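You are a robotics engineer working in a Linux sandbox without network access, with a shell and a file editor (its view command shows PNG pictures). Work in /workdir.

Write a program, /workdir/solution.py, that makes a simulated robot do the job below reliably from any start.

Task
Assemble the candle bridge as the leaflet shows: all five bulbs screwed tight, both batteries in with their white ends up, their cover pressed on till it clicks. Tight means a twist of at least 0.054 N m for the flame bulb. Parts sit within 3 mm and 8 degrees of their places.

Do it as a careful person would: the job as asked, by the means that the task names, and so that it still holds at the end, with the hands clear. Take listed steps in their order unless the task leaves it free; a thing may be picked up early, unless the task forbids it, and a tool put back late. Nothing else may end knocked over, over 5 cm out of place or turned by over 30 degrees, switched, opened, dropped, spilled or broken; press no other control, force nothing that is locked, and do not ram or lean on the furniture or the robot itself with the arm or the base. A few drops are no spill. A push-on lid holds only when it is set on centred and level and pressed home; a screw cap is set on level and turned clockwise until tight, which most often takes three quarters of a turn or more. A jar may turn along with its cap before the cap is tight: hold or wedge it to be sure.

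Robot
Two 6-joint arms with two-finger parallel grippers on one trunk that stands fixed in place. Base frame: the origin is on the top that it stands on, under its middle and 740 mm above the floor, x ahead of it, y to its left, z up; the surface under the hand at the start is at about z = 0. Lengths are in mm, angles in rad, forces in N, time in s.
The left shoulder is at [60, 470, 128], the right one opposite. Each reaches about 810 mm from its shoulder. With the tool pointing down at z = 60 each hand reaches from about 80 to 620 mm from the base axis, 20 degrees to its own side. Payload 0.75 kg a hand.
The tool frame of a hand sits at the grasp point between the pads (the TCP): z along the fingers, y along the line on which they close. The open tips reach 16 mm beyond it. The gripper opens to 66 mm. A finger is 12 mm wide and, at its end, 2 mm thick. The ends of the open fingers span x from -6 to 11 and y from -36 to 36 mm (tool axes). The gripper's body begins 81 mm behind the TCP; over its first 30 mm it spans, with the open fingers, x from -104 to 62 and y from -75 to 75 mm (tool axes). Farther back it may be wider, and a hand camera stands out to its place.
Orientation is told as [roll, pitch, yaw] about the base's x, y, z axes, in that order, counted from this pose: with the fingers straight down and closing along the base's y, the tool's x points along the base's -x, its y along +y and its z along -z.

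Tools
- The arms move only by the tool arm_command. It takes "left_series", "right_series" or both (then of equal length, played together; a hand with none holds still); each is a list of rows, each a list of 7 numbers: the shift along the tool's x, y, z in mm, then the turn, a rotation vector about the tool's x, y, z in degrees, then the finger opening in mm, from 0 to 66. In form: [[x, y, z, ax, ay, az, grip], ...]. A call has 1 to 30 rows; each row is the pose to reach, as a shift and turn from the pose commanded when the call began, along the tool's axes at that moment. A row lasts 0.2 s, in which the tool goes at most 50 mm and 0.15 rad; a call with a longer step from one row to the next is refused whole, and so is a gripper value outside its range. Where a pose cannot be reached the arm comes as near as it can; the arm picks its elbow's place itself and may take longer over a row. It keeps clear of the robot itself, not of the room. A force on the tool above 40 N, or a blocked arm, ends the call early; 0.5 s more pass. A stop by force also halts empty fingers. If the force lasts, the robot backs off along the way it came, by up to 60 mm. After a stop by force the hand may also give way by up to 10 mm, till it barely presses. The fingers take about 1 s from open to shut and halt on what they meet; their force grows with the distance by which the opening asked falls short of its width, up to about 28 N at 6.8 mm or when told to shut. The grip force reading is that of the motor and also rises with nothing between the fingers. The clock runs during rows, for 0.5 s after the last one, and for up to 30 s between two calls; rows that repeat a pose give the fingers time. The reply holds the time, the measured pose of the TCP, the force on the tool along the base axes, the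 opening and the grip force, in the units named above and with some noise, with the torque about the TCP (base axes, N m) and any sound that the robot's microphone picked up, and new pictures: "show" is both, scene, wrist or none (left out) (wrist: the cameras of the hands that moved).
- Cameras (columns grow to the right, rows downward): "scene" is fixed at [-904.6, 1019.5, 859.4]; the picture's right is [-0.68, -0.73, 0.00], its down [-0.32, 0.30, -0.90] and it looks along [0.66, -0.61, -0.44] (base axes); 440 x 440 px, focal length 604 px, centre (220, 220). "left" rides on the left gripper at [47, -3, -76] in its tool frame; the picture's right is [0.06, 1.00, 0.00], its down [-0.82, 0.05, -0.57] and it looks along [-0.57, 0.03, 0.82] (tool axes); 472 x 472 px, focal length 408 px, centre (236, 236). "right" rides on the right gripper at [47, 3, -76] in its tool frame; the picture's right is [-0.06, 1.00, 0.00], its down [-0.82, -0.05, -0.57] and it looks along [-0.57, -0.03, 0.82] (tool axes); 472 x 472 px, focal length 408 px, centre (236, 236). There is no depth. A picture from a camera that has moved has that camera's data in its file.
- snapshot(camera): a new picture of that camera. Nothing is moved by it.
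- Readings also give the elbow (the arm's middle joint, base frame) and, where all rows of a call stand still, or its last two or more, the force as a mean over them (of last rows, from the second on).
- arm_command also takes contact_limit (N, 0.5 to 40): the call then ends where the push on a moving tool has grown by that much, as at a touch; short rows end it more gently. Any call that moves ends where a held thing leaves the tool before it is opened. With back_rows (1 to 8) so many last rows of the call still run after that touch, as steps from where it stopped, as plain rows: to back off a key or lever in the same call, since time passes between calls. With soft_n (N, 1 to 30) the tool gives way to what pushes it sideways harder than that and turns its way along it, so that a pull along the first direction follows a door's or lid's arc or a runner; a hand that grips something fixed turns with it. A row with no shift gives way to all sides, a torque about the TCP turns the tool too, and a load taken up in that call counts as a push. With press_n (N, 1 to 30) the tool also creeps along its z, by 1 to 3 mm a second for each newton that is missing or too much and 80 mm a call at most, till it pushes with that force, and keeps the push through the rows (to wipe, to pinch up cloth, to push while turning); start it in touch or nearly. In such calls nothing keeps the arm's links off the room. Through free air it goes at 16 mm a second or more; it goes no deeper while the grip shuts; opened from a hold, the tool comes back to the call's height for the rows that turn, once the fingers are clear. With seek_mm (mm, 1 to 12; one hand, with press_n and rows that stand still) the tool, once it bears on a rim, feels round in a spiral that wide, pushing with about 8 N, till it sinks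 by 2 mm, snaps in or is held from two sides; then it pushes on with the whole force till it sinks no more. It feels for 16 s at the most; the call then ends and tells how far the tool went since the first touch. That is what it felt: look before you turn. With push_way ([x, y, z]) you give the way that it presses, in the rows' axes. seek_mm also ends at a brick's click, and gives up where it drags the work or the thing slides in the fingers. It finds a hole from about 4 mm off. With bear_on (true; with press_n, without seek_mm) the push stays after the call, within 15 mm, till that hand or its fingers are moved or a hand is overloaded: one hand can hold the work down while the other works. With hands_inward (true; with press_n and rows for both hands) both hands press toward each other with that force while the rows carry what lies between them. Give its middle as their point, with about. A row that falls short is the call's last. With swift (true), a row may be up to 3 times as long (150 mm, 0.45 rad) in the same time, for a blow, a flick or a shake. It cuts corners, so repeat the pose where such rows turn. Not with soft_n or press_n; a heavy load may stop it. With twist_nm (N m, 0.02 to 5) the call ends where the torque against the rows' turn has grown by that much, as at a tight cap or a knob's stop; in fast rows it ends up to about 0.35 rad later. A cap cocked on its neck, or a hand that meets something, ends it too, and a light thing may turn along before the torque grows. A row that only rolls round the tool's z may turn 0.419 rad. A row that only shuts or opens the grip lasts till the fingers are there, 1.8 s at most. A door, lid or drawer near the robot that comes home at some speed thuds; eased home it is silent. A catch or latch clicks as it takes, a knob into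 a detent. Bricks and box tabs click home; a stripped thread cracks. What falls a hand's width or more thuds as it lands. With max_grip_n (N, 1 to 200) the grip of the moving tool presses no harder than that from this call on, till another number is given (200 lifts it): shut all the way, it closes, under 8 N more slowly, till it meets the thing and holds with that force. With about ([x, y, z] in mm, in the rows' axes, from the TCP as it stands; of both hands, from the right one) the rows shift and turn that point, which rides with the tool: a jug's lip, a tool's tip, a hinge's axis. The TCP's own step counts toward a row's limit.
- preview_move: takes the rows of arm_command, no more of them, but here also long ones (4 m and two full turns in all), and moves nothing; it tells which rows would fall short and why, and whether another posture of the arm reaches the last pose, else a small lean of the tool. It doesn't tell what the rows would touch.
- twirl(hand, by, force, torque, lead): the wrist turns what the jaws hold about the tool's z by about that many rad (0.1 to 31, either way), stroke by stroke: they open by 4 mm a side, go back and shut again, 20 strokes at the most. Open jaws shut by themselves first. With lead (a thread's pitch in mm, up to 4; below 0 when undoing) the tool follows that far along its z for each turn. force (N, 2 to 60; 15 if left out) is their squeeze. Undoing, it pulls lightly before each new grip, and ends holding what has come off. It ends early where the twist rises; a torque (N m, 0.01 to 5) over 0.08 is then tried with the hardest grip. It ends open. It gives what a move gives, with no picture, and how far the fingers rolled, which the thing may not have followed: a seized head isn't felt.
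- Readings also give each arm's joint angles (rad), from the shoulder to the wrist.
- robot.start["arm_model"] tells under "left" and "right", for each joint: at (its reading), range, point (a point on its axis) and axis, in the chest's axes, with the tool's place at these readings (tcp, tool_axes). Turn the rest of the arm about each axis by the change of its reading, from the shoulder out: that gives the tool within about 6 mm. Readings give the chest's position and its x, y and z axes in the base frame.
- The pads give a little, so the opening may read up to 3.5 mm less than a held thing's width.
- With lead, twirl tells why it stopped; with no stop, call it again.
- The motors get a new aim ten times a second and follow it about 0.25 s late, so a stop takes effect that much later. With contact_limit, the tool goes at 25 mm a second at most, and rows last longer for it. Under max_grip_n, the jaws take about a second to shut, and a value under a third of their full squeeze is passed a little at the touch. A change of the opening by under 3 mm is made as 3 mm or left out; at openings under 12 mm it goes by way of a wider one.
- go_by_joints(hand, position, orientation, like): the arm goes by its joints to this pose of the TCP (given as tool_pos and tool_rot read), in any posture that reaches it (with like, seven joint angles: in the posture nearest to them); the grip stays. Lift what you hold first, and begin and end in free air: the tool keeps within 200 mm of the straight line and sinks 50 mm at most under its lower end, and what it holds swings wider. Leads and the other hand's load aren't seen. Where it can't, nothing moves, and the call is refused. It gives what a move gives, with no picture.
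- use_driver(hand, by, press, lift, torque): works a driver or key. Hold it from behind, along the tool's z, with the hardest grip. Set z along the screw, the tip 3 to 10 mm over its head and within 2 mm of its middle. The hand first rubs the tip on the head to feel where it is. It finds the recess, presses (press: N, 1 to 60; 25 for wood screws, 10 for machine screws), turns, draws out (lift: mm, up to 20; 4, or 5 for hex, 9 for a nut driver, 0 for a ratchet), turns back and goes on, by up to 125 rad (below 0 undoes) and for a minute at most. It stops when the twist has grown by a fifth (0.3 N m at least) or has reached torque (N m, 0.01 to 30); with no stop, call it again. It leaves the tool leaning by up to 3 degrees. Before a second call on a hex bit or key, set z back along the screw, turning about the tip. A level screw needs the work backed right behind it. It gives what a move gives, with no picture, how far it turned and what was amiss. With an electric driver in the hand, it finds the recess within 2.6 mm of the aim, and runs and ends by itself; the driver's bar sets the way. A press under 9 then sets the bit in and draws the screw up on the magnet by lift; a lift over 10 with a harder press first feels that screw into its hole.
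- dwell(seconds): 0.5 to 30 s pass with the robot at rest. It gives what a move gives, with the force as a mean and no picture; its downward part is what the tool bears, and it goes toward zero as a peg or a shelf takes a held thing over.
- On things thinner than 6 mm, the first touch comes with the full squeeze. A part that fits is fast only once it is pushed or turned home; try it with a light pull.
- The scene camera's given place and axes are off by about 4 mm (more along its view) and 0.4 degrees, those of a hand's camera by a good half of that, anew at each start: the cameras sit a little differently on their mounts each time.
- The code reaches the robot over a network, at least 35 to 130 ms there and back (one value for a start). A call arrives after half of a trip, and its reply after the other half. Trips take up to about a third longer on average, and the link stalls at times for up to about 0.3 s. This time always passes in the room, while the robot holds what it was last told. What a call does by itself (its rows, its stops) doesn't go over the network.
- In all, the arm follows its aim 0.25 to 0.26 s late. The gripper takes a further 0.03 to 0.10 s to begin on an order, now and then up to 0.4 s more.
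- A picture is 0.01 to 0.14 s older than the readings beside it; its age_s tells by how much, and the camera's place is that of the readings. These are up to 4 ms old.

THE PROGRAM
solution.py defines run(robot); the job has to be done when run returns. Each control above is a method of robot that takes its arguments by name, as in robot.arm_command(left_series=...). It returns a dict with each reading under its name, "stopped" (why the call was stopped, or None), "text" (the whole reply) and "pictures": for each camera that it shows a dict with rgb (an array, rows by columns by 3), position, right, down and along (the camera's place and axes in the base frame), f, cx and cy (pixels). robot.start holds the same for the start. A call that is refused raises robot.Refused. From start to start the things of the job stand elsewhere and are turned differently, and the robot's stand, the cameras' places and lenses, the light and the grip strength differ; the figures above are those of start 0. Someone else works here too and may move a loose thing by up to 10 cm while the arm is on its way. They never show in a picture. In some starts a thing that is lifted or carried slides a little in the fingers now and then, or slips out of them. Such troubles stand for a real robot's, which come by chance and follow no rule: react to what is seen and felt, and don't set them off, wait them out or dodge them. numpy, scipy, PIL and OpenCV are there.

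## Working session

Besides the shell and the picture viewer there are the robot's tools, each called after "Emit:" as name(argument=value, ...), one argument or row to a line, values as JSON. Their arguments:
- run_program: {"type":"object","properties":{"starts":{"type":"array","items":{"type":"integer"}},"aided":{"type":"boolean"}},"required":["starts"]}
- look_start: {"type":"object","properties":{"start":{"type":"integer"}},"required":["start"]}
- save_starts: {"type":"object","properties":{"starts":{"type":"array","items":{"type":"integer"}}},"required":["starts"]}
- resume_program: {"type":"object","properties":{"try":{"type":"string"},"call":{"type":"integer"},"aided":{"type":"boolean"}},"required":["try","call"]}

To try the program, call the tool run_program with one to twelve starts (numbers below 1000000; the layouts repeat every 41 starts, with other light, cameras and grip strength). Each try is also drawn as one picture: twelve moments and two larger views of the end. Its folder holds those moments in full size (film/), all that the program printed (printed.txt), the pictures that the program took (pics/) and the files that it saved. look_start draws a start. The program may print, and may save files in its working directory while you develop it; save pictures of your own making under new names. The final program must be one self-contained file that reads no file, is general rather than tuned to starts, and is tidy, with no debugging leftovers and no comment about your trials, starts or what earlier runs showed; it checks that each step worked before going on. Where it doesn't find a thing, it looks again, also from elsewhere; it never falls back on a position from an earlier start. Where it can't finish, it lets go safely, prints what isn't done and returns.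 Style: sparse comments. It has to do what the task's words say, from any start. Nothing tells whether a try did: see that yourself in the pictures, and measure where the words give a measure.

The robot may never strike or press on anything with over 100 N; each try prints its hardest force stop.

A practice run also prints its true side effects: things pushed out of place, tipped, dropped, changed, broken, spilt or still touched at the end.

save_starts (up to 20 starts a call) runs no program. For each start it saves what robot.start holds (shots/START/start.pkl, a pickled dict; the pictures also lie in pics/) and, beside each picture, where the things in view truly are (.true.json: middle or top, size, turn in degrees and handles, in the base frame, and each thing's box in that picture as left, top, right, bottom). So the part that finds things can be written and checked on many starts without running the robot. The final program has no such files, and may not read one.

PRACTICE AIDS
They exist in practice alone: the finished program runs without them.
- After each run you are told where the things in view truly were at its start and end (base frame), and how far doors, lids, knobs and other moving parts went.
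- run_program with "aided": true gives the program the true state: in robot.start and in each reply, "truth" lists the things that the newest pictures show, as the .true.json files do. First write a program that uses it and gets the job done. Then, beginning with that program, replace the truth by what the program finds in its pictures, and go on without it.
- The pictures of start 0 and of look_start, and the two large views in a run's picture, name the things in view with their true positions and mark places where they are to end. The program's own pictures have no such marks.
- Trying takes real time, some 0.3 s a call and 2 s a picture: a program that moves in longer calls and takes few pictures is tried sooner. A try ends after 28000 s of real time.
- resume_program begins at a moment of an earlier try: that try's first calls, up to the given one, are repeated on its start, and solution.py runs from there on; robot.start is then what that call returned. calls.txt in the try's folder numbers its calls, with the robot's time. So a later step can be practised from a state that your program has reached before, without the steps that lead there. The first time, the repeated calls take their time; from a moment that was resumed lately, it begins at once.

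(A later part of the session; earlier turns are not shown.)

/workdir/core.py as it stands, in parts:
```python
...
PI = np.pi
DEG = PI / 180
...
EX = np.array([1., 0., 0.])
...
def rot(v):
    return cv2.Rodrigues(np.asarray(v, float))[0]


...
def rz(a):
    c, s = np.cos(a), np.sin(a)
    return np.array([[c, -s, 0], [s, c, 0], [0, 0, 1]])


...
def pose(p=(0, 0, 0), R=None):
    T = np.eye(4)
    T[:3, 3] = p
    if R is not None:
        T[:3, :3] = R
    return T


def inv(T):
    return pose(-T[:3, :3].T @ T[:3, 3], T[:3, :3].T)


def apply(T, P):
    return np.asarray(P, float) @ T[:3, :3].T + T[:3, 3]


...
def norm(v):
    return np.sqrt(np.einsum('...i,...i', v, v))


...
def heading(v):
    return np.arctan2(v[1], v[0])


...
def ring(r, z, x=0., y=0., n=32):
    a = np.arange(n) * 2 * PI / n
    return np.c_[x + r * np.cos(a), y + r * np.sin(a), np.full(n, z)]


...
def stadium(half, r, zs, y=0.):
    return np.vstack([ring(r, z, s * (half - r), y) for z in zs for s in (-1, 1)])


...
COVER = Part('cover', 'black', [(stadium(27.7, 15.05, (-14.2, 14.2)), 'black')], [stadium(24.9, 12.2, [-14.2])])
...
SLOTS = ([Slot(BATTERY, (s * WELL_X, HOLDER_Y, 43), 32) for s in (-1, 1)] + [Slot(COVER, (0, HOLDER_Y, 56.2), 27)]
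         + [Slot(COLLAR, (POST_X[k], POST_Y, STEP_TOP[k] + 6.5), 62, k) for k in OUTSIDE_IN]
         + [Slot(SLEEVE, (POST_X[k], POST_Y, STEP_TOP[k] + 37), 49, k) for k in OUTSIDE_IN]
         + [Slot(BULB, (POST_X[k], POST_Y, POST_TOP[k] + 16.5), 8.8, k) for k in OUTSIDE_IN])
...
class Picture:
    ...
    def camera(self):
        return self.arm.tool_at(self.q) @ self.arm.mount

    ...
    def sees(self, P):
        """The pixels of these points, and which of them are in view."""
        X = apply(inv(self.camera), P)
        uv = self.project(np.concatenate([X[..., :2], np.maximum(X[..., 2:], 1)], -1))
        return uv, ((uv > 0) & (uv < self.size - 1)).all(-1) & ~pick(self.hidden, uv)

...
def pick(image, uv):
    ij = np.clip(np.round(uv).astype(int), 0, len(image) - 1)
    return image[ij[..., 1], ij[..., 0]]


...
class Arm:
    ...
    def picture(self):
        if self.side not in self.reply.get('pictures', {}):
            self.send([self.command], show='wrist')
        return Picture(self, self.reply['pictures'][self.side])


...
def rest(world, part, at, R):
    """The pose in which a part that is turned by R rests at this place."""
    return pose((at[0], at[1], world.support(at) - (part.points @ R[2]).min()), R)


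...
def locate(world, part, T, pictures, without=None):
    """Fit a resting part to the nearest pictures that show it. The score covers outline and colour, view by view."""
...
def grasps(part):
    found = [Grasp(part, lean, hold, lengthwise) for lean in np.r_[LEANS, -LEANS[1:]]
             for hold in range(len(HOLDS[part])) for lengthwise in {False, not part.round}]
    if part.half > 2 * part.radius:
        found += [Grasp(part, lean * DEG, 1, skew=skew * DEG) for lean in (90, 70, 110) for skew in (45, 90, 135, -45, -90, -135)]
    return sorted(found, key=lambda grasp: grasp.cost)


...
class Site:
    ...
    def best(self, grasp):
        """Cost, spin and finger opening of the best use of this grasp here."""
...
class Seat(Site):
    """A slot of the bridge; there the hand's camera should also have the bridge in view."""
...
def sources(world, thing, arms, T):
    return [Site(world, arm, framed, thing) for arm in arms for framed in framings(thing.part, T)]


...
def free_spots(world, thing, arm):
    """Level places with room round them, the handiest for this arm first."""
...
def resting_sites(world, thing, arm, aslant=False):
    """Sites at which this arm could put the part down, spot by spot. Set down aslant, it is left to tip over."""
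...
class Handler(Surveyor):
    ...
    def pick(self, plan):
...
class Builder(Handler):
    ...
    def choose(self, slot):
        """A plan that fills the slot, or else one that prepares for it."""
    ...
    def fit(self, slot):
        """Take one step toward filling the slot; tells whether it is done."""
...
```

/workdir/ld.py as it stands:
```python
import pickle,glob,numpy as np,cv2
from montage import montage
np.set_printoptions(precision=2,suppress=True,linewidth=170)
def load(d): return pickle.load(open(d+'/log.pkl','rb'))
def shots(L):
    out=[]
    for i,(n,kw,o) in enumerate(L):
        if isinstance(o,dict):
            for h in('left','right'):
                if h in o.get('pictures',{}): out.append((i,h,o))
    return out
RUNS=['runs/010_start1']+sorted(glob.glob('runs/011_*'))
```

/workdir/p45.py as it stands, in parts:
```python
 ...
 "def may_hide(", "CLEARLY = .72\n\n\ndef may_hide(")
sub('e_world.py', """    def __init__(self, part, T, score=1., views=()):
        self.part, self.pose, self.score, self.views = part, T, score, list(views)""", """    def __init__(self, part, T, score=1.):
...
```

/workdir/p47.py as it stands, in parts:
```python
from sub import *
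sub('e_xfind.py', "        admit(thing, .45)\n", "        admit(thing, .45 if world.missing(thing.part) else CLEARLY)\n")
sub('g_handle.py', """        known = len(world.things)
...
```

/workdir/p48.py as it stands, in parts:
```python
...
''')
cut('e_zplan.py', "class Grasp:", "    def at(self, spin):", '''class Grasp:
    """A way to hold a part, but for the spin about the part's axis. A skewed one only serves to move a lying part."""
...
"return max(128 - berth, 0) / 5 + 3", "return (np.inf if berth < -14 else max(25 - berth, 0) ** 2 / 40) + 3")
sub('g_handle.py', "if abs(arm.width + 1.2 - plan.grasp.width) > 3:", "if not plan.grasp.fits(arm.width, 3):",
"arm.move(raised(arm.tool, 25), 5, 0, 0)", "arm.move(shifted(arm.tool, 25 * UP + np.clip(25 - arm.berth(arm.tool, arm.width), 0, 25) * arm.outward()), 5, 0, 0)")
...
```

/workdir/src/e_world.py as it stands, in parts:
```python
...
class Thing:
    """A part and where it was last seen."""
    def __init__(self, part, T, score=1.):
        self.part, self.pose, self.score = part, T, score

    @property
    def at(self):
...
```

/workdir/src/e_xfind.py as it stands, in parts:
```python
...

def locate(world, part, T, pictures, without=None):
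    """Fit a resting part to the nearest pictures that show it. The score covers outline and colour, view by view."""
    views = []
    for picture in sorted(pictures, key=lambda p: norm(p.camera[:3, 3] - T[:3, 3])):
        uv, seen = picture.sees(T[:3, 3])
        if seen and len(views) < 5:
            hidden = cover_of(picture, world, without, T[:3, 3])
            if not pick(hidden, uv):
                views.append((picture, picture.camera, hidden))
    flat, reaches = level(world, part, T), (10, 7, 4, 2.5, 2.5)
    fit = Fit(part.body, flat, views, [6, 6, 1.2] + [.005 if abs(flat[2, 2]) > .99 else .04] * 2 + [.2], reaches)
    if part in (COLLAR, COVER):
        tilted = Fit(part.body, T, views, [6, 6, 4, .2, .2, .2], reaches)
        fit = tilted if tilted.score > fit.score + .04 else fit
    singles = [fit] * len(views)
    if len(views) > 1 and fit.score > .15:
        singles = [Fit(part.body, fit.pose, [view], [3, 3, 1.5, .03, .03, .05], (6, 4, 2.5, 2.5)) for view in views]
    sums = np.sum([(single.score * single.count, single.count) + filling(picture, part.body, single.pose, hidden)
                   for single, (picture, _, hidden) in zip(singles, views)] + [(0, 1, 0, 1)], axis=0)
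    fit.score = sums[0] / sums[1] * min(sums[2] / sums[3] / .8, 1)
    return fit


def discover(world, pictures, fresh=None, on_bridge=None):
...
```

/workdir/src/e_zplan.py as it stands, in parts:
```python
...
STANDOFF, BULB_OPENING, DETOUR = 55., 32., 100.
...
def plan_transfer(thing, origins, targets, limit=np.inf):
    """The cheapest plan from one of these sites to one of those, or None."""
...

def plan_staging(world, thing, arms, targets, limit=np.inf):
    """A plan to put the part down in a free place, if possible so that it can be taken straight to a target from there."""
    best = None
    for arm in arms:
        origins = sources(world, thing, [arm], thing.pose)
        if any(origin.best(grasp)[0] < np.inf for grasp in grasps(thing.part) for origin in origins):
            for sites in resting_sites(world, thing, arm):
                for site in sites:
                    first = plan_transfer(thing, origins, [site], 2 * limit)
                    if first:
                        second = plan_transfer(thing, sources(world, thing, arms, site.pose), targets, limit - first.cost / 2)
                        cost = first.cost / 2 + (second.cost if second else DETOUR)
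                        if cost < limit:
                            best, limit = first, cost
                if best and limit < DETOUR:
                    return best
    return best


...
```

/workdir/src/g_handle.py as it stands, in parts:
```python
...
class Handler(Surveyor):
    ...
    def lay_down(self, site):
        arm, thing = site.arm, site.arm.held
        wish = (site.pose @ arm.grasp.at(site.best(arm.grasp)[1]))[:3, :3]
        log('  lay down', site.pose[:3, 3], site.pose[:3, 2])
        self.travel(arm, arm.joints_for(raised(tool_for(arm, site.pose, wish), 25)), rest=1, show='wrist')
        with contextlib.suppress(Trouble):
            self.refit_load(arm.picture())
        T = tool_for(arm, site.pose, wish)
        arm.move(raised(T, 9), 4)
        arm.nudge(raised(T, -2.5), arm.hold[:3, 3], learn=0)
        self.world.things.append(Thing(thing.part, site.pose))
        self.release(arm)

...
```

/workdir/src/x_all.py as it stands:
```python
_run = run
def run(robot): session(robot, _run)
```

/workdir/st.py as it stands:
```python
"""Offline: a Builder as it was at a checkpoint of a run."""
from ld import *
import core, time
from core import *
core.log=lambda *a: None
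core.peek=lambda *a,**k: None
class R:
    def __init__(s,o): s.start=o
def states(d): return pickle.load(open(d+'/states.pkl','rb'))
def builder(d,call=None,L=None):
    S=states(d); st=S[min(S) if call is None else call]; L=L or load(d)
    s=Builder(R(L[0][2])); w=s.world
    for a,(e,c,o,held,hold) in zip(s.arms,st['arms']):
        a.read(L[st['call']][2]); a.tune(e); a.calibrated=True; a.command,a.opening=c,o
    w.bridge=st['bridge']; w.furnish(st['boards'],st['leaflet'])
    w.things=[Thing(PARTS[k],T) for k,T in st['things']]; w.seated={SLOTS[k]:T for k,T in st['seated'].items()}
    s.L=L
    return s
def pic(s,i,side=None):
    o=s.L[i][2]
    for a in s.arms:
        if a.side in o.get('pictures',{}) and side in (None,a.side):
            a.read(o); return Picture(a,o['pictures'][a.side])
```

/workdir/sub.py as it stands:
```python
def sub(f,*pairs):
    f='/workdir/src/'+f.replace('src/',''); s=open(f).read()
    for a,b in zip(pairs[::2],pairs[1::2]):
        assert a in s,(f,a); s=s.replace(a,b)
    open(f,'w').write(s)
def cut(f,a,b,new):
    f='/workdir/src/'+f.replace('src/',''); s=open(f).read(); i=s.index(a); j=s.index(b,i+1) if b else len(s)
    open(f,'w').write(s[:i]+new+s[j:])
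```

```bash
cd /workdir && sed -n '/SLOT 2/,$p' runs/041_start206/dbg.txt | sed 's/array//g' | cut -c1-900 | head -22; cat > t53.py <<'E'
from st import *
d='runs/041_start206'
S=states(d); call=max(S)
s=builder(d,call); w=s.world
th=[t for t in w.things if t.part is COVER]; print([t.pose.round(2) for t in th])
for arm in s.arms:
    seat=Seat(w,arm,SLOTS[2])
    print(arm.side,[(int(g.lean/DEG),round(g.width),round(seat.best(g)[0],1)) for g in grasps(COVER) if seat.best(g)[0]<np.inf])
E
python3 t53.py
```

```text
SLOT 2 cover
[('bulb', ([ 321., -234.,   35.]), np.float64(0.9)), ('bulb', ([ 120., -210.,   25.]), np.float64(0.8)), ('bulb', ([ 124., -291.,   27.]), np.float64(0.93)), ('collar', ([154., 297.,  13.]), np.float64(0.83)), ('collar', ([140., 219.,  14.]), np.float64(0.73)), ('sleeve', ([417., 234.,  31.]), np.float64(0.83)), ('bulb', ([ 264., -352.,   34.]), np.float64(0.9)), ('cover', ([ 321., -465.,   17.]), np.float64(0.9)), ('bulb', ([ 195., -422.,   33.]), np.float64(0.86)), ('collar', ([443., 373.,   8.]), np.float64(0.72)), ('sleeve', ([289., 474.,  11.]), np.float64(0.92)), ('collar', ([331., 230.,  14.]), np.float64(0.73)), ('sleeve', ([422., 277.,  32.]), np.float64(0.71)), ('collar', ([192., 405.,  15.]), np.float64(0.67)), ('sleeve', ([325., 341.,  30.]), np.float64(0.64)), ('sleeve', ([278., 283.,  31.]), np.float64(0.52))]
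  pick cover right [ 321.05 -465.26   17.25] up -0.00 lean 62 cost 7.04 score 0.92 174 [ 0.62  0.32 -1.12 -0.82  0.44 -0.27]
    at [-0.77 -0.38  0.49 -0.22 -0.57  0.21] [-0.5  1.8  5.4]
    grip 54.3 26.5
  lay down [ 510.   -350.     15.05] [-0.97 -0.26  0.  ]
    load 0.93 192 [-0.14 -0.01 -0.5  -0.28  2.06  0.09]
  pick cover right [ 510.   -350.     15.05] up 0.00 lean 62 cost 4.88 score 0.94 171 [ 3.23  1.32  2.18  0.51 -1.51  0.15]
    at [ 0.95 -0.88  0.01 -0.06 -0.49 -0.02] [-10.6  -3.9   3.6]
    grip 54.3 25.6
  lay down [ 510.   -350.     15.05] [-0.97 -0.26  0.  ]
    load 0.92 195 [-0.13 -0.02 -0.63  0.6   2.43  0.37]
  pick cover right [ 510.   -350.     15.05] up 0.00 lean 62 cost 4.88 score 0.95 174 [ 1.45  1.42  2.    0.49 -1.45  0.5 ]
    at [-0.6   0.73 -0.42 -0.11 -0.09  0.19] [-11.8  -3.1   4.3]
    grip 54.3 25.9
  lay down [ 510.   -350.     15.05] [-0.97 -0.26  0.  ]
    load 0.93 194 [-0.47 -0.01 -0.76  0.52  2.49  0.06]
Traceback (most recent call last):
  File "solution.py", line 2082, in session
    try: fn(robot)
         ~~^^^^^^^
  File "solution.py", line 2113, in three
[array([[  -1.  ,   -0.01,   -0.05,  321.05],
       [  -0.05,    0.  ,    1.  , -465.26],
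       [  -0.01,    1.  ,   -0.  ,   17.25],
       [   0.  ,    0.  ,    0.  ,    1.  ]])]
left [(0, 55, np.float64(1.5)), (10, 55, np.float64(2.0)), (-10, 55, np.float64(1.5)), (0, 55, np.float64(1.5)), (20, 55, np.float64(2.9)), (-20, 55, np.float64(1.5)), (10, 55, np.float64(2.1)), (-10, 55, np.float64(1.5)), (29, 55, np.float64(2.3)), (-29, 55, np.float64(1.7)), (20, 55, np.float64(2.9)), (-20, 55, np.float64(1.5)), (38, 55, np.float64(2.3)), (-38, 55, np.float64(2.0)), (29, 55, np.float64(2.3)), (-29, 55, np.float64(1.6)), (38, 55, np.float64(2.3)), (-38, 55, np.float64(2.0))]
right [(0, 55, np.float64(1.8)), (10, 55, np.float64(1.8)), (-10, 55, np.float64(2.5)), (0, 55, np.float64(1.8)), (20, 55, np.float64(5.6)), (-20, 55, np.float64(5.1)), (10, 55, np.float64(1.8)), (-10, 55, np.float64(2.5)), (20, 55, np.float64(6.1)), (-20, 55, np.float64(5.4))]
```

```bash
cd /workdir && cat > t53.py <<'E'
from st import *
d='runs/041_start206'
S=states(d); call=max(S)
s=builder(d,call); w=s.world
th=[t for t in w.things if t.part is COVER][0]
def feas(site): return [(round(g.lean/DEG),round(g.width),round(float(site.best(g)[0]),1)) for g in grasps(COVER) if site.best(g)[0]<np.inf and abs(g.lean)<1.2]
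arm=s.arms[1]
print('now',feas(sources(w,th,[arm],th.pose)[0]))
print('flip',feas(sources(w,th,[arm],th.pose@pose(R=rot(PI*EX)))[0]))
print(free_spots(w,th,arm), [T[:2,3] for T,_ in w.boards])
for sites in resting_sites(w,th,arm):
    print('spot',sites[0].pose[:2,3])
    for site in sites:
        f=feas(sources(w,th,[arm],site.pose)[0]); f2=feas(site)
        print('  ',site.pose[:3,2].round(1),site.pose[:3,0].round(1),sorted({a for a,_,_ in f}),sorted({a for a,_,_ in f2}))
    if sites[0].pose[0,3]==510: break
E
python3 t53.py | cut -c1-260
```

```text
now [(52, 55, 5.5), (62, 55, 2.7), (52, 55, 4.2), (62, 55, 2.6)]
flip [(38, 55, 1.9), (45, 55, 2.1), (-45, 55, 1.7), (38, 55, 1.9), (52, 55, 2.3), (-52, 55, 1.9), (45, 55, 2.0), (-45, 55, 1.7), (62, 55, 2.5), (-62, 55, 2.3), (52, 55, 2.2), (-52, 55, 1.9), (62, 55, 2.4), (-62, 55, 2.2)]
[array([ 360., -365.,    0.]), array([ 510., -455.,    0.]), array([ 510., -350.,    0.]), array([ 420., -485.,    0.]), array([  90., -155.,    0.])] [array([286.21, 303.88]), array([ 287.  , -308.97])]
spot [ 360. -365.]
   [0. 0. 1.] [0.9 0.3 0. ] [-52, -45, -38, -30, -20, -10, 0, 10, 20, 30, 38, 45] [-52, -45, -38, -30, -20, -10, 0, 10, 20, 30, 38, 45]
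   [ 0.3 -0.9  0. ] [0.9 0.3 0. ] [-62, -52, -45, 38, 45, 52, 62] [-62, -52, -45, 38, 45, 52, 62]
   [-0.3  0.9  0. ] [0.9 0.3 0. ] [45, 52, 62] [45, 52, 62]
   [0. 0. 1.] [0.4 0.9 0. ] [-52, -45, -38, -30, -20, -10, 0, 10, 20, 30, 38, 45] [-52, -45, -38, -30, -20, -10, 0, 10, 20, 30, 38, 45]
   [ 0.9 -0.4  0. ] [0.4 0.9 0. ] [-62, -52, -45, 38, 45, 52, 62] [-62, -52, -45, 38, 45, 52, 62]
   [-0.9  0.4  0. ] [0.4 0.9 0. ] [-62, -52, 62] [-62, -52, 62]
   [0. 0. 1.] [-0.3  0.9  0. ] [-52, -45, -38, -30, -20, -10, 0, 10, 20, 30, 38, 45] [-52, -45, -38, -30, -20, -10, 0, 10, 20, 30, 38, 45]
   [0.9 0.3 0. ] [-0.3  0.9  0. ] [-62] [-62, -52, -45]
   [-0.9 -0.3  0. ] [-0.3  0.9  0. ] [] []
   [0. 0. 1.] [-0.9  0.4  0. ] [-52, -45, -38, -30, -20, -10, 0, 10, 20, 30, 38, 45] [-52, -45, -38, -30, -20, -10, 0, 10, 20, 30, 38, 45]
   [0.4 0.9 0. ] [-0.9  0.4  0. ] [-62, -52, 38, 45, 52, 62] [-62, -52, 38, 45, 52, 62]
   [-0.4 -0.9  0. ] [-0.9  0.4  0. ] [-62, -52, -45, 38, 45, 52, 62] [-62, -52, -45, 38, 45, 52, 62]
spot [ 510. -455.]
   [0. 0. 1.] [1. 0. 0.] [-52, -45, -38, -30, -20, -10, 0, 10, 20, 30, 38, 45] [-52, -45, -38, -30, -20, -10, 0, 10, 20, 30, 38, 45]
   [ 0. -1.  0.] [1. 0. 0.] [-62, -52, -45, 38, 45, 52, 62] [-62, -52, -45, 38, 45, 52, 62]
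   [-0.  1.  0.] [1. 0. 0.] [-62, 52, 62] [-62, -52, 38, 45, 52, 62]
   [0. 0. 1.] [0.7 0.7 0. ] [-52, -45, -38, -30, -20, -10, 0, 10, 20, 30, 38, 45] [-52, -45, -38, -30, -20, -10, 0, 10, 20, 30, 38, 45]
   [ 0.7 -0.7  0. ] [0.7 0.7 0. ] [-62, -52, 52, 62] [-62, -52, -45, 38, 45, 52, 62]
   [-0.7  0.7  0. ] [0.7 0.7 0. ] [-62, -52, 38, 45, 52, 62] [-62, -52, 38, 45, 52, 62]
   [0. 0. 1.] [-0.  1.  0.] [-52, -45, -38, -30, -20, -10, 0, 10, 20, 30, 38, 45] [-52, -45, -38, -30, -20, -10, 0, 10, 20, 30, 38, 45]
   [1. 0. 0.] [-0.  1.  0.] [-62] [-62]
   [-1. -0.  0.] [-0.  1.  0.] [62] [62]
   [0. 0. 1.] [-0.7  0.7  0. ] [-52, -45, -38, -30, -20, -10, 0, 10, 20, 30, 38, 45] [-52, -45, -38, -30, -20, -10, 0, 10, 20, 30, 38, 45]
   [0.7 0.7 0. ] [-0.7  0.7  0. ] [-62, 52, 62] [-62, -52, -45, 38, 45, 52, 62]
   [-0.7 -0.7  0. ] [-0.7  0.7  0. ] [-62, -52, -45, 38, 45, 52, 62] [-62, -52, -45, 38, 45, 52, 62]
```

```bash
cd /workdir && cat > t54.py <<'E'
from st import *
import glob
def hollow(picture,T):
    eye=apply(inv(T),picture.camera[:3,3]); z=COVER.half*np.sign(eye[2])
    face=abs(eye[2]-z)/norm(eye)
    def light(r):
        uv,seen=picture.sees(apply(T,stadium(12.65+r,r,[z])[np.r_[8:25,32:41,56:64]]))
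        return pick(picture.tone[...,2],uv)[seen]
    a,b,c=light(13.6),light(9.5),light(4)
    if len(a)<15 or len(b)<15: return None
    return np.sign(eye[2]),round(face,2),round(norm(eye)),round(float(np.median(a)),2),round(float(np.median(b)),2),round(float(np.median(c)),2)
for d in ['runs/041_start206','runs/025_start1']+sorted(glob.glob('runs/03[459]_start*'))[::2]:
    S=states(d); call=min(k for k,v in S.items() if len(v['seated'])==2)
    L=load(d); s=builder(d,call,L); w=s.world
    ths=[t for t in w.things if t.part is COVER]
    if not ths: continue
    th=ths[0]; out=[]
    for i in list(range(1,34))+list(range(call+1,call+4))+([call+12,call+13,call+24,call+25] if '041' in d else []):
        if i>=len(L) or not isinstance(L[i][2],dict): continue
        p=pic(s,i)
        if p is None: continue
        if i>call+8: th.pose=rest(w,COVER,(510,-350,0),rz(heading([-.97,-.26])+PI/2)@rot(PI/2*EX))
        f=locate(w,COVER,th.pose,[p],th)
        if f.score>.5:
            h=hollow(p,f.pose)
            if h: out.append('%d:%d f%.2f d%d %.2f %.2f %.2f'%(i,h[0],h[1],h[2],h[3],h[3]-h[4],h[3]-h[5]))
    print(d[5:],th.pose[:3,2].round(1),' | '.join(out))
E
python3 t54.py
```

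```text
041_start206 [-1.  -0.3  0. ] 2:1 f0.84 d704 3.82 1.03 1.10 | 4:1 f0.91 d671 4.18 0.96 1.79 | 7:1 f0.84 d713 4.14 1.17 1.68 | 21:1 f0.24 d301 4.02 0.43 0.36 | 22:1 f0.02 d301 4.51 -0.02 -0.06 | 72:1 f0.62 d144 3.37 0.82 0.73 | 84:1 f0.59 d114 3.74 0.62 0.71
025_start1 [-0.  1. -0.] 2:1 f0.85 d704 3.66 1.14 1.16 | 4:1 f0.90 d666 3.99 1.08 1.82 | 7:1 f0.92 d712 4.21 1.39 1.85 | 21:1 f0.24 d299 4.03 0.23 0.17 | 22:1 f0.03 d302 4.60 0.01 -0.01
034_start30 [0. 0. 1.] 2:1 f0.51 d631 4.66 0.07 0.06 | 4:1 f0.28 d576 4.62 -0.06 -0.07 | 5:1 f0.48 d586 4.71 0.09 0.08 | 6:1 f0.44 d517 4.56 -0.01 -0.02 | 19:1 f0.87 d284 3.98 -0.01 0.00 | 20:1 f0.86 d266 4.59 0.00 0.03 | 21:1 f0.76 d333 4.36 -0.03 -0.03 | 22:1 f0.68 d369 4.40 0.00 -0.01 | 23:1 f0.65 d449 4.40 -0.02 -0.01 | 82:1 f0.86 d147 4.41 -0.09 -0.16
034_start32 [-0. -0.  1.] 2:1 f0.47 d684 4.51 -0.05 -0.04 | 4:1 f0.26 d624 4.52 0.00 0.01 | 5:1 f0.44 d642 4.47 -0.06 -0.06 | 6:1 f0.40 d573 4.43 -0.04 0.01 | 7:1 f0.27 d662 4.48 0.01 0.01 | 21:1 f0.90 d283 4.19 -0.05 -0.09 | 22:1 f0.88 d287 4.49 -0.02 -0.03 | 23:1 f0.80 d363 3.95 0.01 0.03 | 81:1 f0.89 d151 4.45 -0.01 -0.05
034_start34 [-0.   0.1  1. ] 4:1 f0.35 d675 4.61 0.33 0.42 | 7:1 f0.25 d743 4.47 0.11 0.20 | 20:1 f0.91 d299 4.41 0.00 0.00 | 22:1 f0.74 d338 4.36 0.02 0.02 | 81:1 f0.82 d146 4.25 -0.05 -0.09
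035_start36 [0. 0. 1.] 2:1 f0.47 d682 4.46 -0.04 -0.02 | 4:1 f0.24 d690 4.68 0.07 0.09 | 21:1 f0.89 d284 4.17 -0.02 -0.04 | 22:1 f0.87 d291 4.71 -0.02 -0.01 | 23:1 f0.79 d371 4.48 -0.01 -0.01 | 83:1 f0.89 d146 4.53 0.12 0.44
035_start38 [-0. -0.  1.] 7:1 f0.27 d670 4.66 0.10 0.12 | 20:1 f0.78 d319 4.55 -0.02 -0.01 | 21:1 f0.65 d385 4.60 -0.01 -0.01 | 22:1 f0.59 d426 4.57 0.02 0.02 | 83:1 f0.86 d152 4.58 0.02 0.02
035_start40 [ 0. -0.  1.] 7:1 f0.24 d752 4.46 0.18 0.26 | 20:1 f0.95 d263 4.86 -0.03 -0.03 | 22:1 f0.74 d336 4.49 0.01 0.00 | 81:1 f0.86 d154 4.58 0.00 0.04
039_start123 [-0.  0.  1.] 7:1 f0.25 d730 4.54 0.17 0.20 | 21:1 f0.87 d292 4.31 0.02 0.08 | 22:1 f0.86 d291 4.51 0.03 0.04 | 91:1 f0.86 d146 4.49 -0.01 -0.01
039_start133 [-0. -0.  1.] 2:1 f0.51 d631 4.62 0.04 0.05 | 4:1 f0.27 d590 4.88 0.03 0.05 | 6:1 f0.41 d556 4.71 0.07 0.06 | 7:1 f0.28 d645 4.75 0.07 0.08 | 21:1 f0.94 d265 4.72 0.00 -0.01 | 22:1 f0.89 d280 4.73 0.00 0.00 | 23:1 f0.86 d340 4.60 0.02 0.02 | 81:1 f0.90 d147 4.63 0.00 -0.05
039_start150 [ 0. -0.  1.] 4:1 f0.28 d590 4.65 0.10 0.11 | 5:1 f0.47 d603 4.54 0.10 0.10 | 6:1 f0.43 d538 4.44 -0.04 -0.04 | 20:1 f0.87 d288 4.58 0.01 0.01 | 21:1 f0.69 d365 4.42 0.06 0.08 | 22:1 f0.64 d392 4.42 0.02 0.03 | 23:1 f0.60 d482 4.46 -0.02 -0.02 | 33:1 f0.43 d457 4.39 0.03 0.03 | 82:1 f0.86 d150 4.51 0.01 0.00
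```

```bash
cd /workdir && cat > p50.py <<'E'
from sub import *
sub('e_xfind.py', '''def locate(world, part, T, pictures, without=None):''', '''def is_reversed(T, views):
    """Whether the cover lies the other way round: its open end is much darker inside than at the rim."""
    votes = 0
    for picture, camera, hidden in views:
        eye = apply(inv(T), camera[:3, 3])
        rings = np.array([ring(r, np.sign(eye[2]) * COVER.half) for r in (13.6, 9.5)])
        uv, seen = picture.sees(apply(T, rings + (COVER.reach - COVER.radius) * np.sign(rings) * EX))
        rim, inside = pick(picture.tone[..., 2], uv[:, (seen & ~pick(hidden, uv)).all(0)])
        if len(rim) > 15 and abs(eye[2]) - COVER.half > .45 * norm(eye):
            votes += np.sign(eye[2]) * np.clip(np.median(rim - inside) - .3, -.3, .3)
    return votes > .1


def locate(world, part, T, pictures, without=None):''',
'''    fit.score = sums[0] / sums[1] * min(sums[2] / sums[3] / .8, 1)
''', '''    fit.score = sums[0] / sums[1] * min(sums[2] / sums[3] / .8, 1)
    if part is COVER and is_reversed(fit.pose, views):
        fit.pose = fit.pose @ pose(R=rot(PI * EX))
''')
sub('e_zplan.py', '''def plan_staging(world, thing, arms, targets, limit=np.inf):
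    """A plan to put the part down in a free place, if possible so that it can be taken straight to a target from there."""
    best = None
    for arm in arms:
        origins = sources(world, thing, [arm], thing.pose)
        if any(origin.best(grasp)[0] < np.inf for grasp in grasps(thing.part) for origin in origins):
''', '''def ease(part, sites):
    """The cost of the plainest grasp that is possible at one of these sites."""
    return next((grasp.cost for grasp in grasps(part) if any(site.best(grasp)[0] < np.inf for site in sites)), np.inf)


def plan_staging(world, thing, arms, targets, limit=np.inf):
    """A plan to put the part down so that it can be taken straight to a target, or at least be taken more easily."""
    best = None
    for arm in arms:
        origins = sources(world, thing, [arm], thing.pose)
        if ease(thing.part, origins) < np.inf:
''', '''                        second = plan_transfer(thing, sources(world, thing, arms, site.pose), targets, limit - first.cost / 2)
                        cost = first.cost / 2 + (second.cost if second else DETOUR)
                        if cost < limit:
''', '''                        onward = sources(world, thing, arms, site.pose)
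                        cost = first.cost / 2 + 8 * sum(np.allclose(site.pose, T, atol=.3) for T in thing.rests)
                        second = plan_transfer(thing, onward, targets, limit - cost)
                        cost += second.cost if second else DETOUR + (8 * ease(thing.part, onward) if limit > DETOUR else 0)
                        if cost < limit:
''')
sub('e_world.py', '''        self.part, self.pose, self.score = part, T, score
''', '''        self.part, self.pose, self.score = part, T, score
        self.rests = []
''')
sub('g_handle.py', '''        self.world.things.append(Thing(thing.part, site.pose))
''', '''        thing.pose, thing.score = site.pose, 1.
        thing.rests.append(site.pose)
        self.world.things.append(thing)
''')
E
python3 p50.py && ./build.sh x_all.py && cat > t55.py <<'E'
from st import *
d='runs/041_start206'
S=states(d); call=max(S); L=load(d)
s=builder(d,call,L); w=s.world
th=[t for t in w.things if t.part is COVER][0]; T0=th.pose
p=pic(s,call+1); print('pick view', locate(w,COVER,th.pose,[p],th).pose[:3,2].round(2))
ps=[q for q in (pic(s,i) for i in range(1,24) if isinstance(L[i][2],dict)) if q]
print('survey', locate(w,COVER,th.pose,ps,th).pose[:3,2].round(2))
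s=builder(d,call,L); w=s.world; th=[t for t in w.things if t.part is COVER][0]
cases=[T0,T0@pose(R=rot(PI*EX)),rest(w,COVER,(510,-350,0),rz(heading([-.97,-.26])+PI/2)@rot(PI/2*EX)),rest(w,COVER,(370,-370,0),rot(PI*EX)),
  rest(w,COVER,(370,-370,0),rz(.3+PI/2)@rot(PI/2*EX)),rest(w,COVER,(370,-370,0),rz(.3-PI/2)@rot(PI/2*EX)),rest(w,COVER,(250,-150,0),rot(PI*EX))]
for T in cases:
    th.pose=T; th.rests=[]; print('case',T[:3,3].round(),T[:3,2].round(1))
    for k in range(6):
        t=time.time()
        try: plan,direct=s.choose(SLOTS[2])
        except Exception as e: print('   ',e); w.things.append(th) if th not in w.things else 0; break
        print('   ',k,direct,'%.1fs'%(time.time()-t),'cost %.1f'%plan.cost,'lean',round(plan.grasp.lean/DEG),'w',plan.grasp.width,'->',plan.target.pose[:3,3].round(),plan.target.pose[:3,2].round(2))
        if direct: break
        th.pose=plan.target.pose; th.rests.append(th.pose)
E
python3 t55.py
```

```text
pick view [ 0.04 -1.    0.02]
survey [ 0.04 -1.    0.  ]
case [ 321. -465.   17.] [-0.  1. -0.]
    0 False 1.9s cost 7.1 lean 62 w 55.4 -> [ 510. -350.   15.] [ 0.26 -0.97  0.  ]
    1 False 0.5s cost 4.0 lean 38 w 55.4 -> [ 360. -365.   22.] [0. 0. 1.]
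    2 True 0.1s cost 3.1 lean 0 w 55.4 -> [238.   5.  55.] [-0.  0.  1.]
case [ 321. -465.   17.] [ 0. -1.  0.]
    0 False 0.4s cost 4.9 lean 38 w 55.4 -> [ 360. -365.   22.] [0. 0. 1.]
    1 True 0.1s cost 3.1 lean 0 w 55.4 -> [238.   5.  55.] [-0.  0.  1.]
case [ 510. -350.   15.] [-1.  -0.3  0. ]
    0 False 1.4s cost 5.0 lean 62 w 55.4 -> [ 510. -350.   15.] [ 0.26 -0.97  0.  ]
    1 False 0.5s cost 4.0 lean 38 w 55.4 -> [ 360. -365.   22.] [0. 0. 1.]
    2 True 0.1s cost 3.1 lean 0 w 55.4 -> [238.   5.  55.] [-0.  0.  1.]
case [ 370. -370.   22.] [ 0. -0. -1.]
    0 False 1.2s cost 10.1 lean -135 w 55.4 -> [ 510. -455.   15.] [ 0.03 -1.    0.  ]
    1 False 0.5s cost 3.7 lean 38 w 55.4 -> [ 360. -365.   22.] [0. 0. 1.]
    2 True 0.1s cost 3.1 lean 0 w 55.4 -> [238.   5.  55.] [-0.  0.  1.]
case [ 370. -370.   23.] [1.  0.3 0. ]
    0 False 0.4s cost 5.9 lean -52 w 55.4 -> [ 360. -365.   22.] [0. 0. 1.]
    1 True 0.1s cost 3.1 lean 0 w 55.4 -> [238.   5.  55.] [-0.  0.  1.]
case [ 370. -370.   23.] [-1.  -0.3  0. ]
    0 False 1.6s cost 6.2 lean 90 w 55.4 -> [ 510. -455.   15.] [-0.68 -0.73  0.  ]
    1 False 0.5s cost 4.4 lean 38 w 55.4 -> [ 360. -365.   22.] [0. 0. 1.]
    2 True 0.1s cost 3.1 lean 0 w 55.4 -> [238.   5.  55.] [-0.  0.  1.]
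case [ 250. -150.   14.] [ 0. -0. -1.]
    no cover can be taken
```

Emit:
run_program(
  starts=[247,254,255,257,258,259],
  aided=true,
)

```text
start 247: the program ran to its end; ended at 2100 s after 967 calls; force stops 0; side effects: none; picture: runs/042_start247/film.png
truly, at the start (base frame, mm): candle bridge middle [236.0, -32.0, 64.0], turned -169.0 degrees; candle collar middle [131.0, 213.0, 15.0], turned -112.0 degrees; candle sleeve middle [408.0, 229.0, 32.0], turned 107.0 degrees; candle collar middle [142.0, 291.0, 15.0], turned -69.0 degrees; candle sleeve middle [280.0, 471.0, 11.0], turned 179.0 degrees; candle collar middle [187.0, 399.0, 15.0], turned -54.0 degrees; candle sleeve middle [318.0, 337.0, 32.0], turned 115.0 degrees; candle collar middle [323.0, 226.0, 15.0], turned -153.0 degrees; candle sleeve middle [268.0, 279.0, 32.0], turned -121.0 degrees; candle collar middle [436.0, 369.0, 13.0], turned 153.0 degrees; candle sleeve middle [413.0, 272.0, 32.0], turned -102.0 degrees; battery middle [386.0, -232.0, 33.0], turned 59.0 degrees; battery middle [440.0, -386.0, 25.0], turned -87.0 degrees; flame bulb middle [190.0, -425.0, 34.0], turned -57.0 degrees; flame bulb middle [113.0, -214.0, 26.0], turned -148.0 degrees; flame bulb middle [313.0, -235.0, 34.0], turned -30.0 degrees
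truly, at the end (base frame, mm): candle bridge middle [236.0, -36.0, 64.0], turned -167.0 degrees; candle collar middle [352.0, -42.0, 37.0], turned 39.0 degrees; candle sleeve middle [297.0, -53.0, 85.0], turned 73.0 degrees; candle collar middle [188.0, -78.0, 55.0], turned 160.0 degrees; candle sleeve middle [243.0, -65.0, 103.0], turned 47.0 degrees; candle collar middle [242.0, -66.0, 73.0], turned 60.0 degrees; candle sleeve middle [188.0, -78.0, 85.0], turned -70.0 degrees; candle collar middle [297.0, -54.0, 55.0], turned 66.0 degrees; candle sleeve middle [352.0, -41.0, 67.0], turned 47.0 degrees; candle collar middle [133.0, -90.0, 37.0], turned 79.0 degrees; candle sleeve middle [134.0, -90.0, 67.0], turned -110.0 degrees; flame bulb middle [188.0, -78.0, 127.0], turned 20.0 degrees; flame bulb middle [133.0, -90.0, 109.0], turned 51.0 degrees; flame bulb middle [352.0, -41.0, 109.0], turned -11.0 degrees; battery cover middle [228.0, -1.0, 56.0], turned 12.0 degrees; parts board middle [280.0, -310.0, 12.0], turned -90.0 degrees
The candle bridge is assembled.

start 254: the program ran to its end; ended at 1272 s after 665 calls; force stops 0; side effects: none; picture: runs/042_start254/film.png
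truly, at the start (base frame, mm): candle bridge middle [343.0, -16.0, 64.0], turned 10.0 degrees; candle collar middle [262.0, 197.0, 15.0], turned 111.0 degrees; candle sleeve middle [317.0, 176.0, 32.0], turned 161.0 degrees; candle collar middle [233.0, 353.0, 15.0], turned -55.0 degrees; candle sleeve middle [485.0, 340.0, 32.0], turned 92.0 degrees; candle collar middle [218.0, 282.0, 11.0], turned 73.0 degrees; candle sleeve middle [346.0, 412.0, 32.0], turned -94.0 degrees; candle collar middle [510.0, 245.0, 15.0], turned -91.0 degrees; candle sleeve middle [495.0, 463.0, 11.0], turned -176.0 degrees; candle collar middle [403.0, 310.0, 15.0], turned 115.0 degrees; candle sleeve middle [427.0, 396.0, 32.0], turned 28.0 degrees; battery middle [340.0, -354.0, 33.0], turned -32.0 degrees; battery middle [422.0, -390.0, 33.0], turned 70.0 degrees; flame bulb middle [234.0, -227.0, 34.0], turned 175.0 degrees; flame bulb middle [262.0, -323.0, 34.0], turned -40.0 degrees; flame bulb middle [212.0, -272.0, 26.0], turned -18.0 degrees
truly, at the end (base frame, mm): candle bridge middle [234.0, -28.0, 64.0], turned -164.0 degrees; candle collar middle [296.0, -40.0, 55.0], turned -152.0 degrees; candle sleeve middle [135.0, -88.0, 67.0], turned 104.0 degrees; candle collar middle [189.0, -72.0, 55.0], turned 143.0 degrees; candle sleeve middle [350.0, -25.0, 67.0], turned 29.0 degrees; candle collar middle [243.0, -56.0, 73.0], turned -145.0 degrees; candle sleeve middle [297.0, -41.0, 85.0], turned 7.0 degrees; candle collar middle [135.0, -88.0, 37.0], turned -108.0 degrees; candle sleeve middle [243.0, -57.0, 103.0], turned 8.0 degrees; candle collar middle [350.0, -24.0, 37.0], turned -175.0 degrees; candle sleeve middle [189.0, -72.0, 85.0], turned -180.0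 degrees; flame bulb middle [135.0, -88.0, 109.0], turned 41.0 degrees; flame bulb middle [296.0, -41.0, 127.0], turned -8.0 degrees; flame bulb middle [189.0, -72.0, 127.0], turned -20.0 degrees; flame bulb middle [350.0, -25.0, 109.0], turned 131.0 degrees; flame bulb middle [243.0, -56.0, 145.0], turned -67.0 degrees
The candle bridge is assembled.

start 255: the program ran to its end; ended at 1221 s after 663 calls; force stops 0; side effects: none; picture: runs/042_start255/film.png
truly, at the start (base frame, mm): candle bridge middle [221.0, -69.0, 64.0], turned -170.0 degrees; candle collar middle [173.0, 292.0, 15.0], turned -75.0 degrees; candle sleeve middle [392.0, 365.0, 32.0], turned 160.0 degrees; candle sleeve middle [377.0, 277.0, 32.0], turned 119.0 degrees; candle sleeve middle [339.0, 370.0, 32.0], turned -87.0 degrees; candle sleeve middle [227.0, 132.0, 32.0], turned -92.0 degrees; candle collar middle [441.0, 204.0, 11.0], turned -162.0 degrees; candle sleeve middle [294.0, 277.0, 32.0], turned 52.0 degrees; battery middle [307.0, -372.0, 33.0], turned -56.0 degrees; battery middle [308.0, -463.0, 33.0], turned 12.0 degrees; flame bulb middle [178.0, -261.0, 34.0], turned 99.0 degrees; flame bulb middle [112.0, -266.0, 26.0], turned -5.0 degrees; flame bulb middle [395.0, -365.0, 34.0], turned -172.0 degrees; flame bulb middle [244.0, -389.0, 34.0], turned -92.0 degrees; battery cover middle [231.0, -476.0, 22.0], turned 58.0 degrees; bridge leaflet middle [530.0, -55.0, 133.0], turned -90.0 degrees
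truly, at the end (base frame, mm): candle bridge middle [238.0, -28.0, 64.0], turned -165.0 degrees; candle collar middle [192.0, -72.0, 55.0], turned 116.0 degrees; candle sleeve middle [301.0, -43.0, 85.0], turned -105.0 degrees; candle collar middle [355.0, -29.0, 37.0], turned -89.0 degrees; candle sleeve middle [138.0, -87.0, 67.0], turned 34.0 degrees; candle collar middle [300.0, -42.0, 55.0], turned 2.0 degrees; candle sleeve middle [246.0, -58.0, 103.0], turned 99.0 degrees; candle collar middle [139.0, -87.0, 37.0], turned 141.0 degrees; candle sleeve middle [355.0, -29.0, 67.0], turned -44.0 degrees; candle collar middle [246.0, -58.0, 73.0], turned 157.0 degrees; candle sleeve middle [192.0, -72.0, 85.0], turned -114.0 degrees; flame bulb middle [138.0, -87.0, 109.0], turned 20.0 degrees; flame bulb middle [246.0, -57.0, 145.0], turned -9.0 degrees; flame bulb middle [300.0, -43.0, 127.0], turned -42.0 degrees; flame bulb middle [354.0, -28.0, 109.0], turned -118.0 degrees; flame bulb middle [192.0, -72.0, 127.0], turned -47.0 degrees
The candle bridge is assembled.

start 257: the program ran to its end; ended at 1177 s after 644 calls; force stops 0; side effects: none; picture: runs/042_start257/film.png
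truly, at the start (base frame, mm): candle bridge middle [324.0, -63.0, 64.0], turned -95.0 degrees; candle collar middle [182.0, 125.0, 13.0], turned -156.0 degrees; candle sleeve middle [503.0, 307.0, 11.0], turned 95.0 degrees; candle collar middle [187.0, 373.0, 15.0], turned 9.0 degrees; candle sleeve middle [427.0, 242.0, 32.0], turned 77.0 degrees; candle collar middle [152.0, 244.0, 7.0], turned -78.0 degrees; candle sleeve middle [340.0, 385.0, 32.0], turned -97.0 degrees; candle collar middle [285.0, 390.0, 13.0], turned -143.0 degrees; candle sleeve middle [353.0, 250.0, 32.0], turned -137.0 degrees; candle collar middle [438.0, 352.0, 15.0], turned 100.0 degrees; battery middle [289.0, -236.0, 33.0], turned 66.0 degrees; battery middle [355.0, -327.0, 33.0], turned -15.0 degrees; flame bulb middle [163.0, -239.0, 26.0], turned -180.0 degrees; flame bulb middle [226.0, -276.0, 34.0], turned 135.0 degrees; flame bulb middle [184.0, -343.0, 34.0], turned -146.0 degrees; flame bulb middle [308.0, -456.0, 34.0], turned 149.0 degrees
truly, at the end (base frame, mm): candle bridge middle [234.0, -30.0, 64.0], turned -162.0 degrees; candle collar middle [349.0, -23.0, 37.0], turned 159.0 degrees; candle sleeve middle [243.0, -58.0, 103.0], turned 127.0 degrees; candle collar middle [243.0, -59.0, 73.0], turned 129.0 degrees; candle sleeve middle [296.0, -40.0, 85.0], turned 18.0 degrees; candle collar middle [190.0, -76.0, 55.0], turned 78.0 degrees; candle sleeve middle [190.0, -76.0, 85.0], turned 71.0 degrees; candle collar middle [296.0, -41.0, 55.0], turned -68.0 degrees; candle sleeve middle [137.0, -94.0, 67.0], turned -178.0 degrees; candle collar middle [137.0, -95.0, 37.0], turned 72.0 degrees; candle sleeve middle [350.0, -23.0, 67.0], turned 112.0 degrees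; flame bulb middle [296.0, -41.0, 127.0], turned 164.0 degrees; flame bulb middle [190.0, -76.0, 127.0], turned -178.0 degrees; flame bulb middle [243.0, -59.0, 145.0], turned -150.0 degrees; flame bulb middle [137.0, -94.0, 109.0], turned 59.0 degrees; flame bulb middle [349.0, -23.0, 109.0], turned 13.0 degrees
The candle bridge is assembled.

start 258: the program ran to its end; ended at 1283 s after 701 calls; force stops 0; side effects: none; picture: runs/042_start258/film.png
truly, at the start (base frame, mm): candle bridge middle [241.0, 32.0, 64.0], turned 126.0 degrees; candle collar middle [245.0, 265.0, 15.0], turned -90.0 degrees; candle sleeve middle [351.0, 183.0, 11.0], turned -180.0 degrees; candle sleeve middle [514.0, 280.0, 11.0], turned -91.0 degrees; candle collar middle [174.0, 245.0, 13.0], turned 57.0 degrees; candle sleeve middle [387.0, 396.0, 32.0], turned -136.0 degrees; candle collar middle [344.0, 479.0, 15.0], turned 23.0 degrees; candle sleeve middle [414.0, 295.0, 32.0], turned -76.0 degrees; candle collar middle [282.0, 380.0, 15.0], turned -100.0 degrees; candle sleeve middle [323.0, 256.0, 32.0], turned -74.0 degrees; battery middle [313.0, -267.0, 33.0], turned -110.0 degrees; flame bulb middle [190.0, -268.0, 34.0], turned 153.0 degrees; flame bulb middle [194.0, -158.0, 34.0], turned -149.0 degrees; flame bulb middle [219.0, -315.0, 34.0], turned 118.0 degrees; flame bulb middle [357.0, -239.0, 34.0], turned 155.0 degrees; flame bulb middle [418.0, -69.0, 9.0], turned -2.0 degrees
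truly, at the end (base frame, mm): candle bridge middle [227.0, -51.0, 64.0], turned -165.0 degrees; candle collar middle [126.0, -109.0, 37.0], turned 59.0 degrees; candle sleeve middle [181.0, -95.0, 85.0], turned 123.0 degrees; candle collar middle [235.0, -79.0, 73.0], turned 126.0 degrees; candle sleeve middle [234.0, -80.0, 103.0], turned -124.0 degrees; candle collar middle [180.0, -95.0, 55.0], turned -111.0 degrees; candle sleeve middle [289.0, -65.0, 85.0], turned 54.0 degrees; candle collar middle [343.0, -51.0, 37.0], turned 56.0 degrees; candle sleeve middle [127.0, -110.0, 67.0], turned 81.0 degrees; candle collar middle [289.0, -65.0, 55.0], turned -62.0 degrees; candle sleeve middle [342.0, -50.0, 67.0], turned 131.0 degrees; flame bulb middle [181.0, -95.0, 127.0], turned 110.0 degrees; flame bulb middle [343.0, -50.0, 109.0], turned 93.0 degrees; flame bulb middle [235.0, -80.0, 145.0], turned 108.0 degrees; flame bulb middle [289.0, -65.0, 127.0], turned -169.0 degrees; flame bulb middle [127.0, -110.0, 109.0], turned -17.0 degrees
The candle bridge is assembled.

start 259: the program ran to its end; ended at 1249 s after 667 calls; force stops 0; side effects: none; picture: runs/042_start259/film.png
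truly, at the start (base frame, mm): candle bridge middle [369.0, -20.0, 64.0], turned -86.0 degrees; candle collar middle [160.0, 202.0, 7.0], turned -78.0 degrees; candle sleeve middle [317.0, 184.0, 32.0], turned 52.0 degrees; candle collar middle [282.0, 412.0, 15.0], turned 58.0 degrees; candle sleeve middle [323.0, 314.0, 32.0], turned 89.0 degrees; candle collar middle [141.0, 314.0, 7.0], turned 14.0 degrees; candle sleeve middle [432.0, 461.0, 11.0], turned 0.0 degrees; candle collar middle [538.0, 313.0, 12.0], turned 89.0 degrees; candle sleeve middle [503.0, 180.0, 32.0], turned -98.0 degrees; candle collar middle [398.0, 267.0, 15.0], turned 116.0 degrees; candle sleeve middle [409.0, 378.0, 32.0], turned -94.0 degrees; battery middle [562.0, -386.0, 7.0], turned 90.0 degrees; battery middle [483.0, -325.0, 33.0], turned 72.0 degrees; flame bulb middle [264.0, -379.0, 34.0], turned 8.0 degrees; flame bulb middle [214.0, -238.0, 26.0], turned 176.0 degrees; flame bulb middle [217.0, -358.0, 26.0], turned -21.0 degrees
truly, at the end (base frame, mm): candle bridge middle [238.0, -34.0, 64.0], turned -163.0 degrees; candle collar middle [354.0, -31.0, 37.0], turned 73.0 degrees; candle sleeve middle [140.0, -94.0, 67.0], turned 5.0 degrees; candle collar middle [301.0, -47.0, 55.0], turned -122.0 degrees; candle sleeve middle [301.0, -47.0, 85.0], turned -77.0 degrees; candle collar middle [247.0, -63.0, 73.0], turned 174.0 degrees; candle sleeve middle [247.0, -63.0, 103.0], turned -58.0 degrees; candle collar middle [193.0, -79.0, 55.0], turned 75.0 degrees; candle sleeve middle [354.0, -31.0, 67.0], turned -152.0 degrees; candle collar middle [140.0, -95.0, 37.0], turned 110.0 degrees; candle sleeve middle [193.0, -79.0, 85.0], turned -15.0 degrees; flame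 bulb middle [193.0, -79.0, 127.0], turned 38.0 degrees; flame bulb middle [301.0, -47.0, 127.0], turned 160.0 degrees; flame bulb middle [247.0, -63.0, 145.0], turned -21.0 degrees; flame bulb middle [140.0, -95.0, 109.0], turned -94.0 degrees; flame bulb middle [354.0, -31.0, 109.0], turned -175.0 degrees
The candle bridge is assembled.
```

```bash
cd /workdir && python3 rep.py 042 | cut -c1-200 | head -80
```

```text
== runs/042_start247 slots 18 real 1531.04 cpu 198.79 things 17
  58 [2 cover] search cover 0.7
  59 [2 cover] TROUBLE no cover can be taken choose
  60 [2 cover] search cover -0.7
  61 [2 cover] TROUBLE no cover can be taken choose
  62 [2 cover] search cover 0
  63 [2 cover] TROUBLE no cover can be taken choose
  64 [2 cover] search cover 1.4
  65 [2 cover] TROUBLE no cover can be taken choose
  66 [2 cover] search cover -1.4
  67 [2 cover] TROUBLE no cover can be taken choose
  68 [2 cover] search cover 0.7
  69 [2 cover] TROUBLE no cover can be taken choose
  70 [2 cover] search cover -0.7
  71 [2 cover] TROUBLE no cover can be taken choose
  72 [2 cover] search cover 0
  73 [2 cover] TROUBLE no cover can be taken choose
  74 [2 cover] search cover 1.4
  75 [2 cover] TROUBLE no cover can be taken choose
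  76 [2 cover] search cover -1.4
  77 [2 cover] TROUBLE no cover can be taken choose
  78 [2 cover] search cover 0.7
  79 [2 cover] TROUBLE no cover can be taken choose
  80 [2 cover] search cover -0.7
  81 [2 cover] new cover [ 325.38 -464.25 16.37] -0.0 0.56
  82 [2 cover] TROUBLE no cover can be taken choose
  86 [2 cover] lay down [ 360. -365. 22.2] [0. 0. 1.]
  93 [2 cover] load 0.88 172 [-0.11 -0.01 2.68 -0.03 0.51 -0.46]
  281 [11 sleeve] down 5 [-0.23 0.15 4.15 0.03 0.33 -0.06]
== runs/042_start254 slots 18 real 1081.48 cpu 105.59 things 18
  57 [1 battery] load 0.75 64 [-0.49 0.12 -1.4 -0.67 -4.24 -0.07]
  395 [17 bulb] lay down [ 420. -365. 17.4] [ 0.28 -0.96 0. ]
  400 [17 bulb] load 0.88 122 [-1.02 -0.07 2.53 -0.13 2.63 0.12]
== runs/042_start255 slots 18 real 1070.3 cpu 104.25 things 18
  165 [6 collar] NOTE binds
== runs/042_start257 slots 18 real 1027.36 cpu 104.08 things 18
  39 [0 battery] load 0.73 63 [-0.39 0.1 -1.58 -0.1 -4.05 -0.02]
  86 [3 collar] at [-0.89 -2.07 -1.77 -0.49 0.14 0.16] [ -2.6 -13.6 0.7]
== runs/042_start258 slots 18 real 1118.83 cpu 107.87 things 18
  82 [2 cover] load 0.73 168 [-0.09 -0.04 2.94 1.58 5.31 -0.59]
  199 [7 collar] STALLED
  200 [7 collar] load 0.80 334 [-0.14 0.02 0.07 0.19 -4.59 -0.42]
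== runs/042_start259 slots 18 real 1072.17 cpu 102.39 things 18
  50 [1 battery] lay down [ 420. -350. 15.] [ 0.32 -0.95 0. ]
  118 [4 collar] down 5 [-0.21 -1.58 4.13 0.27 0.2 -0.19]
  121 [4 collar] STALLED
  125 [4 collar] down 5 [-0.06 1.07 -4.08 1.03 0.16 0.33]
  161 [6 collar] TROUBLE the collar has to be taken another way pick
  213 [8 sleeve] down 5 [-2.08 -1.81 1.5 -0.18 -0.01 -0.03]
```

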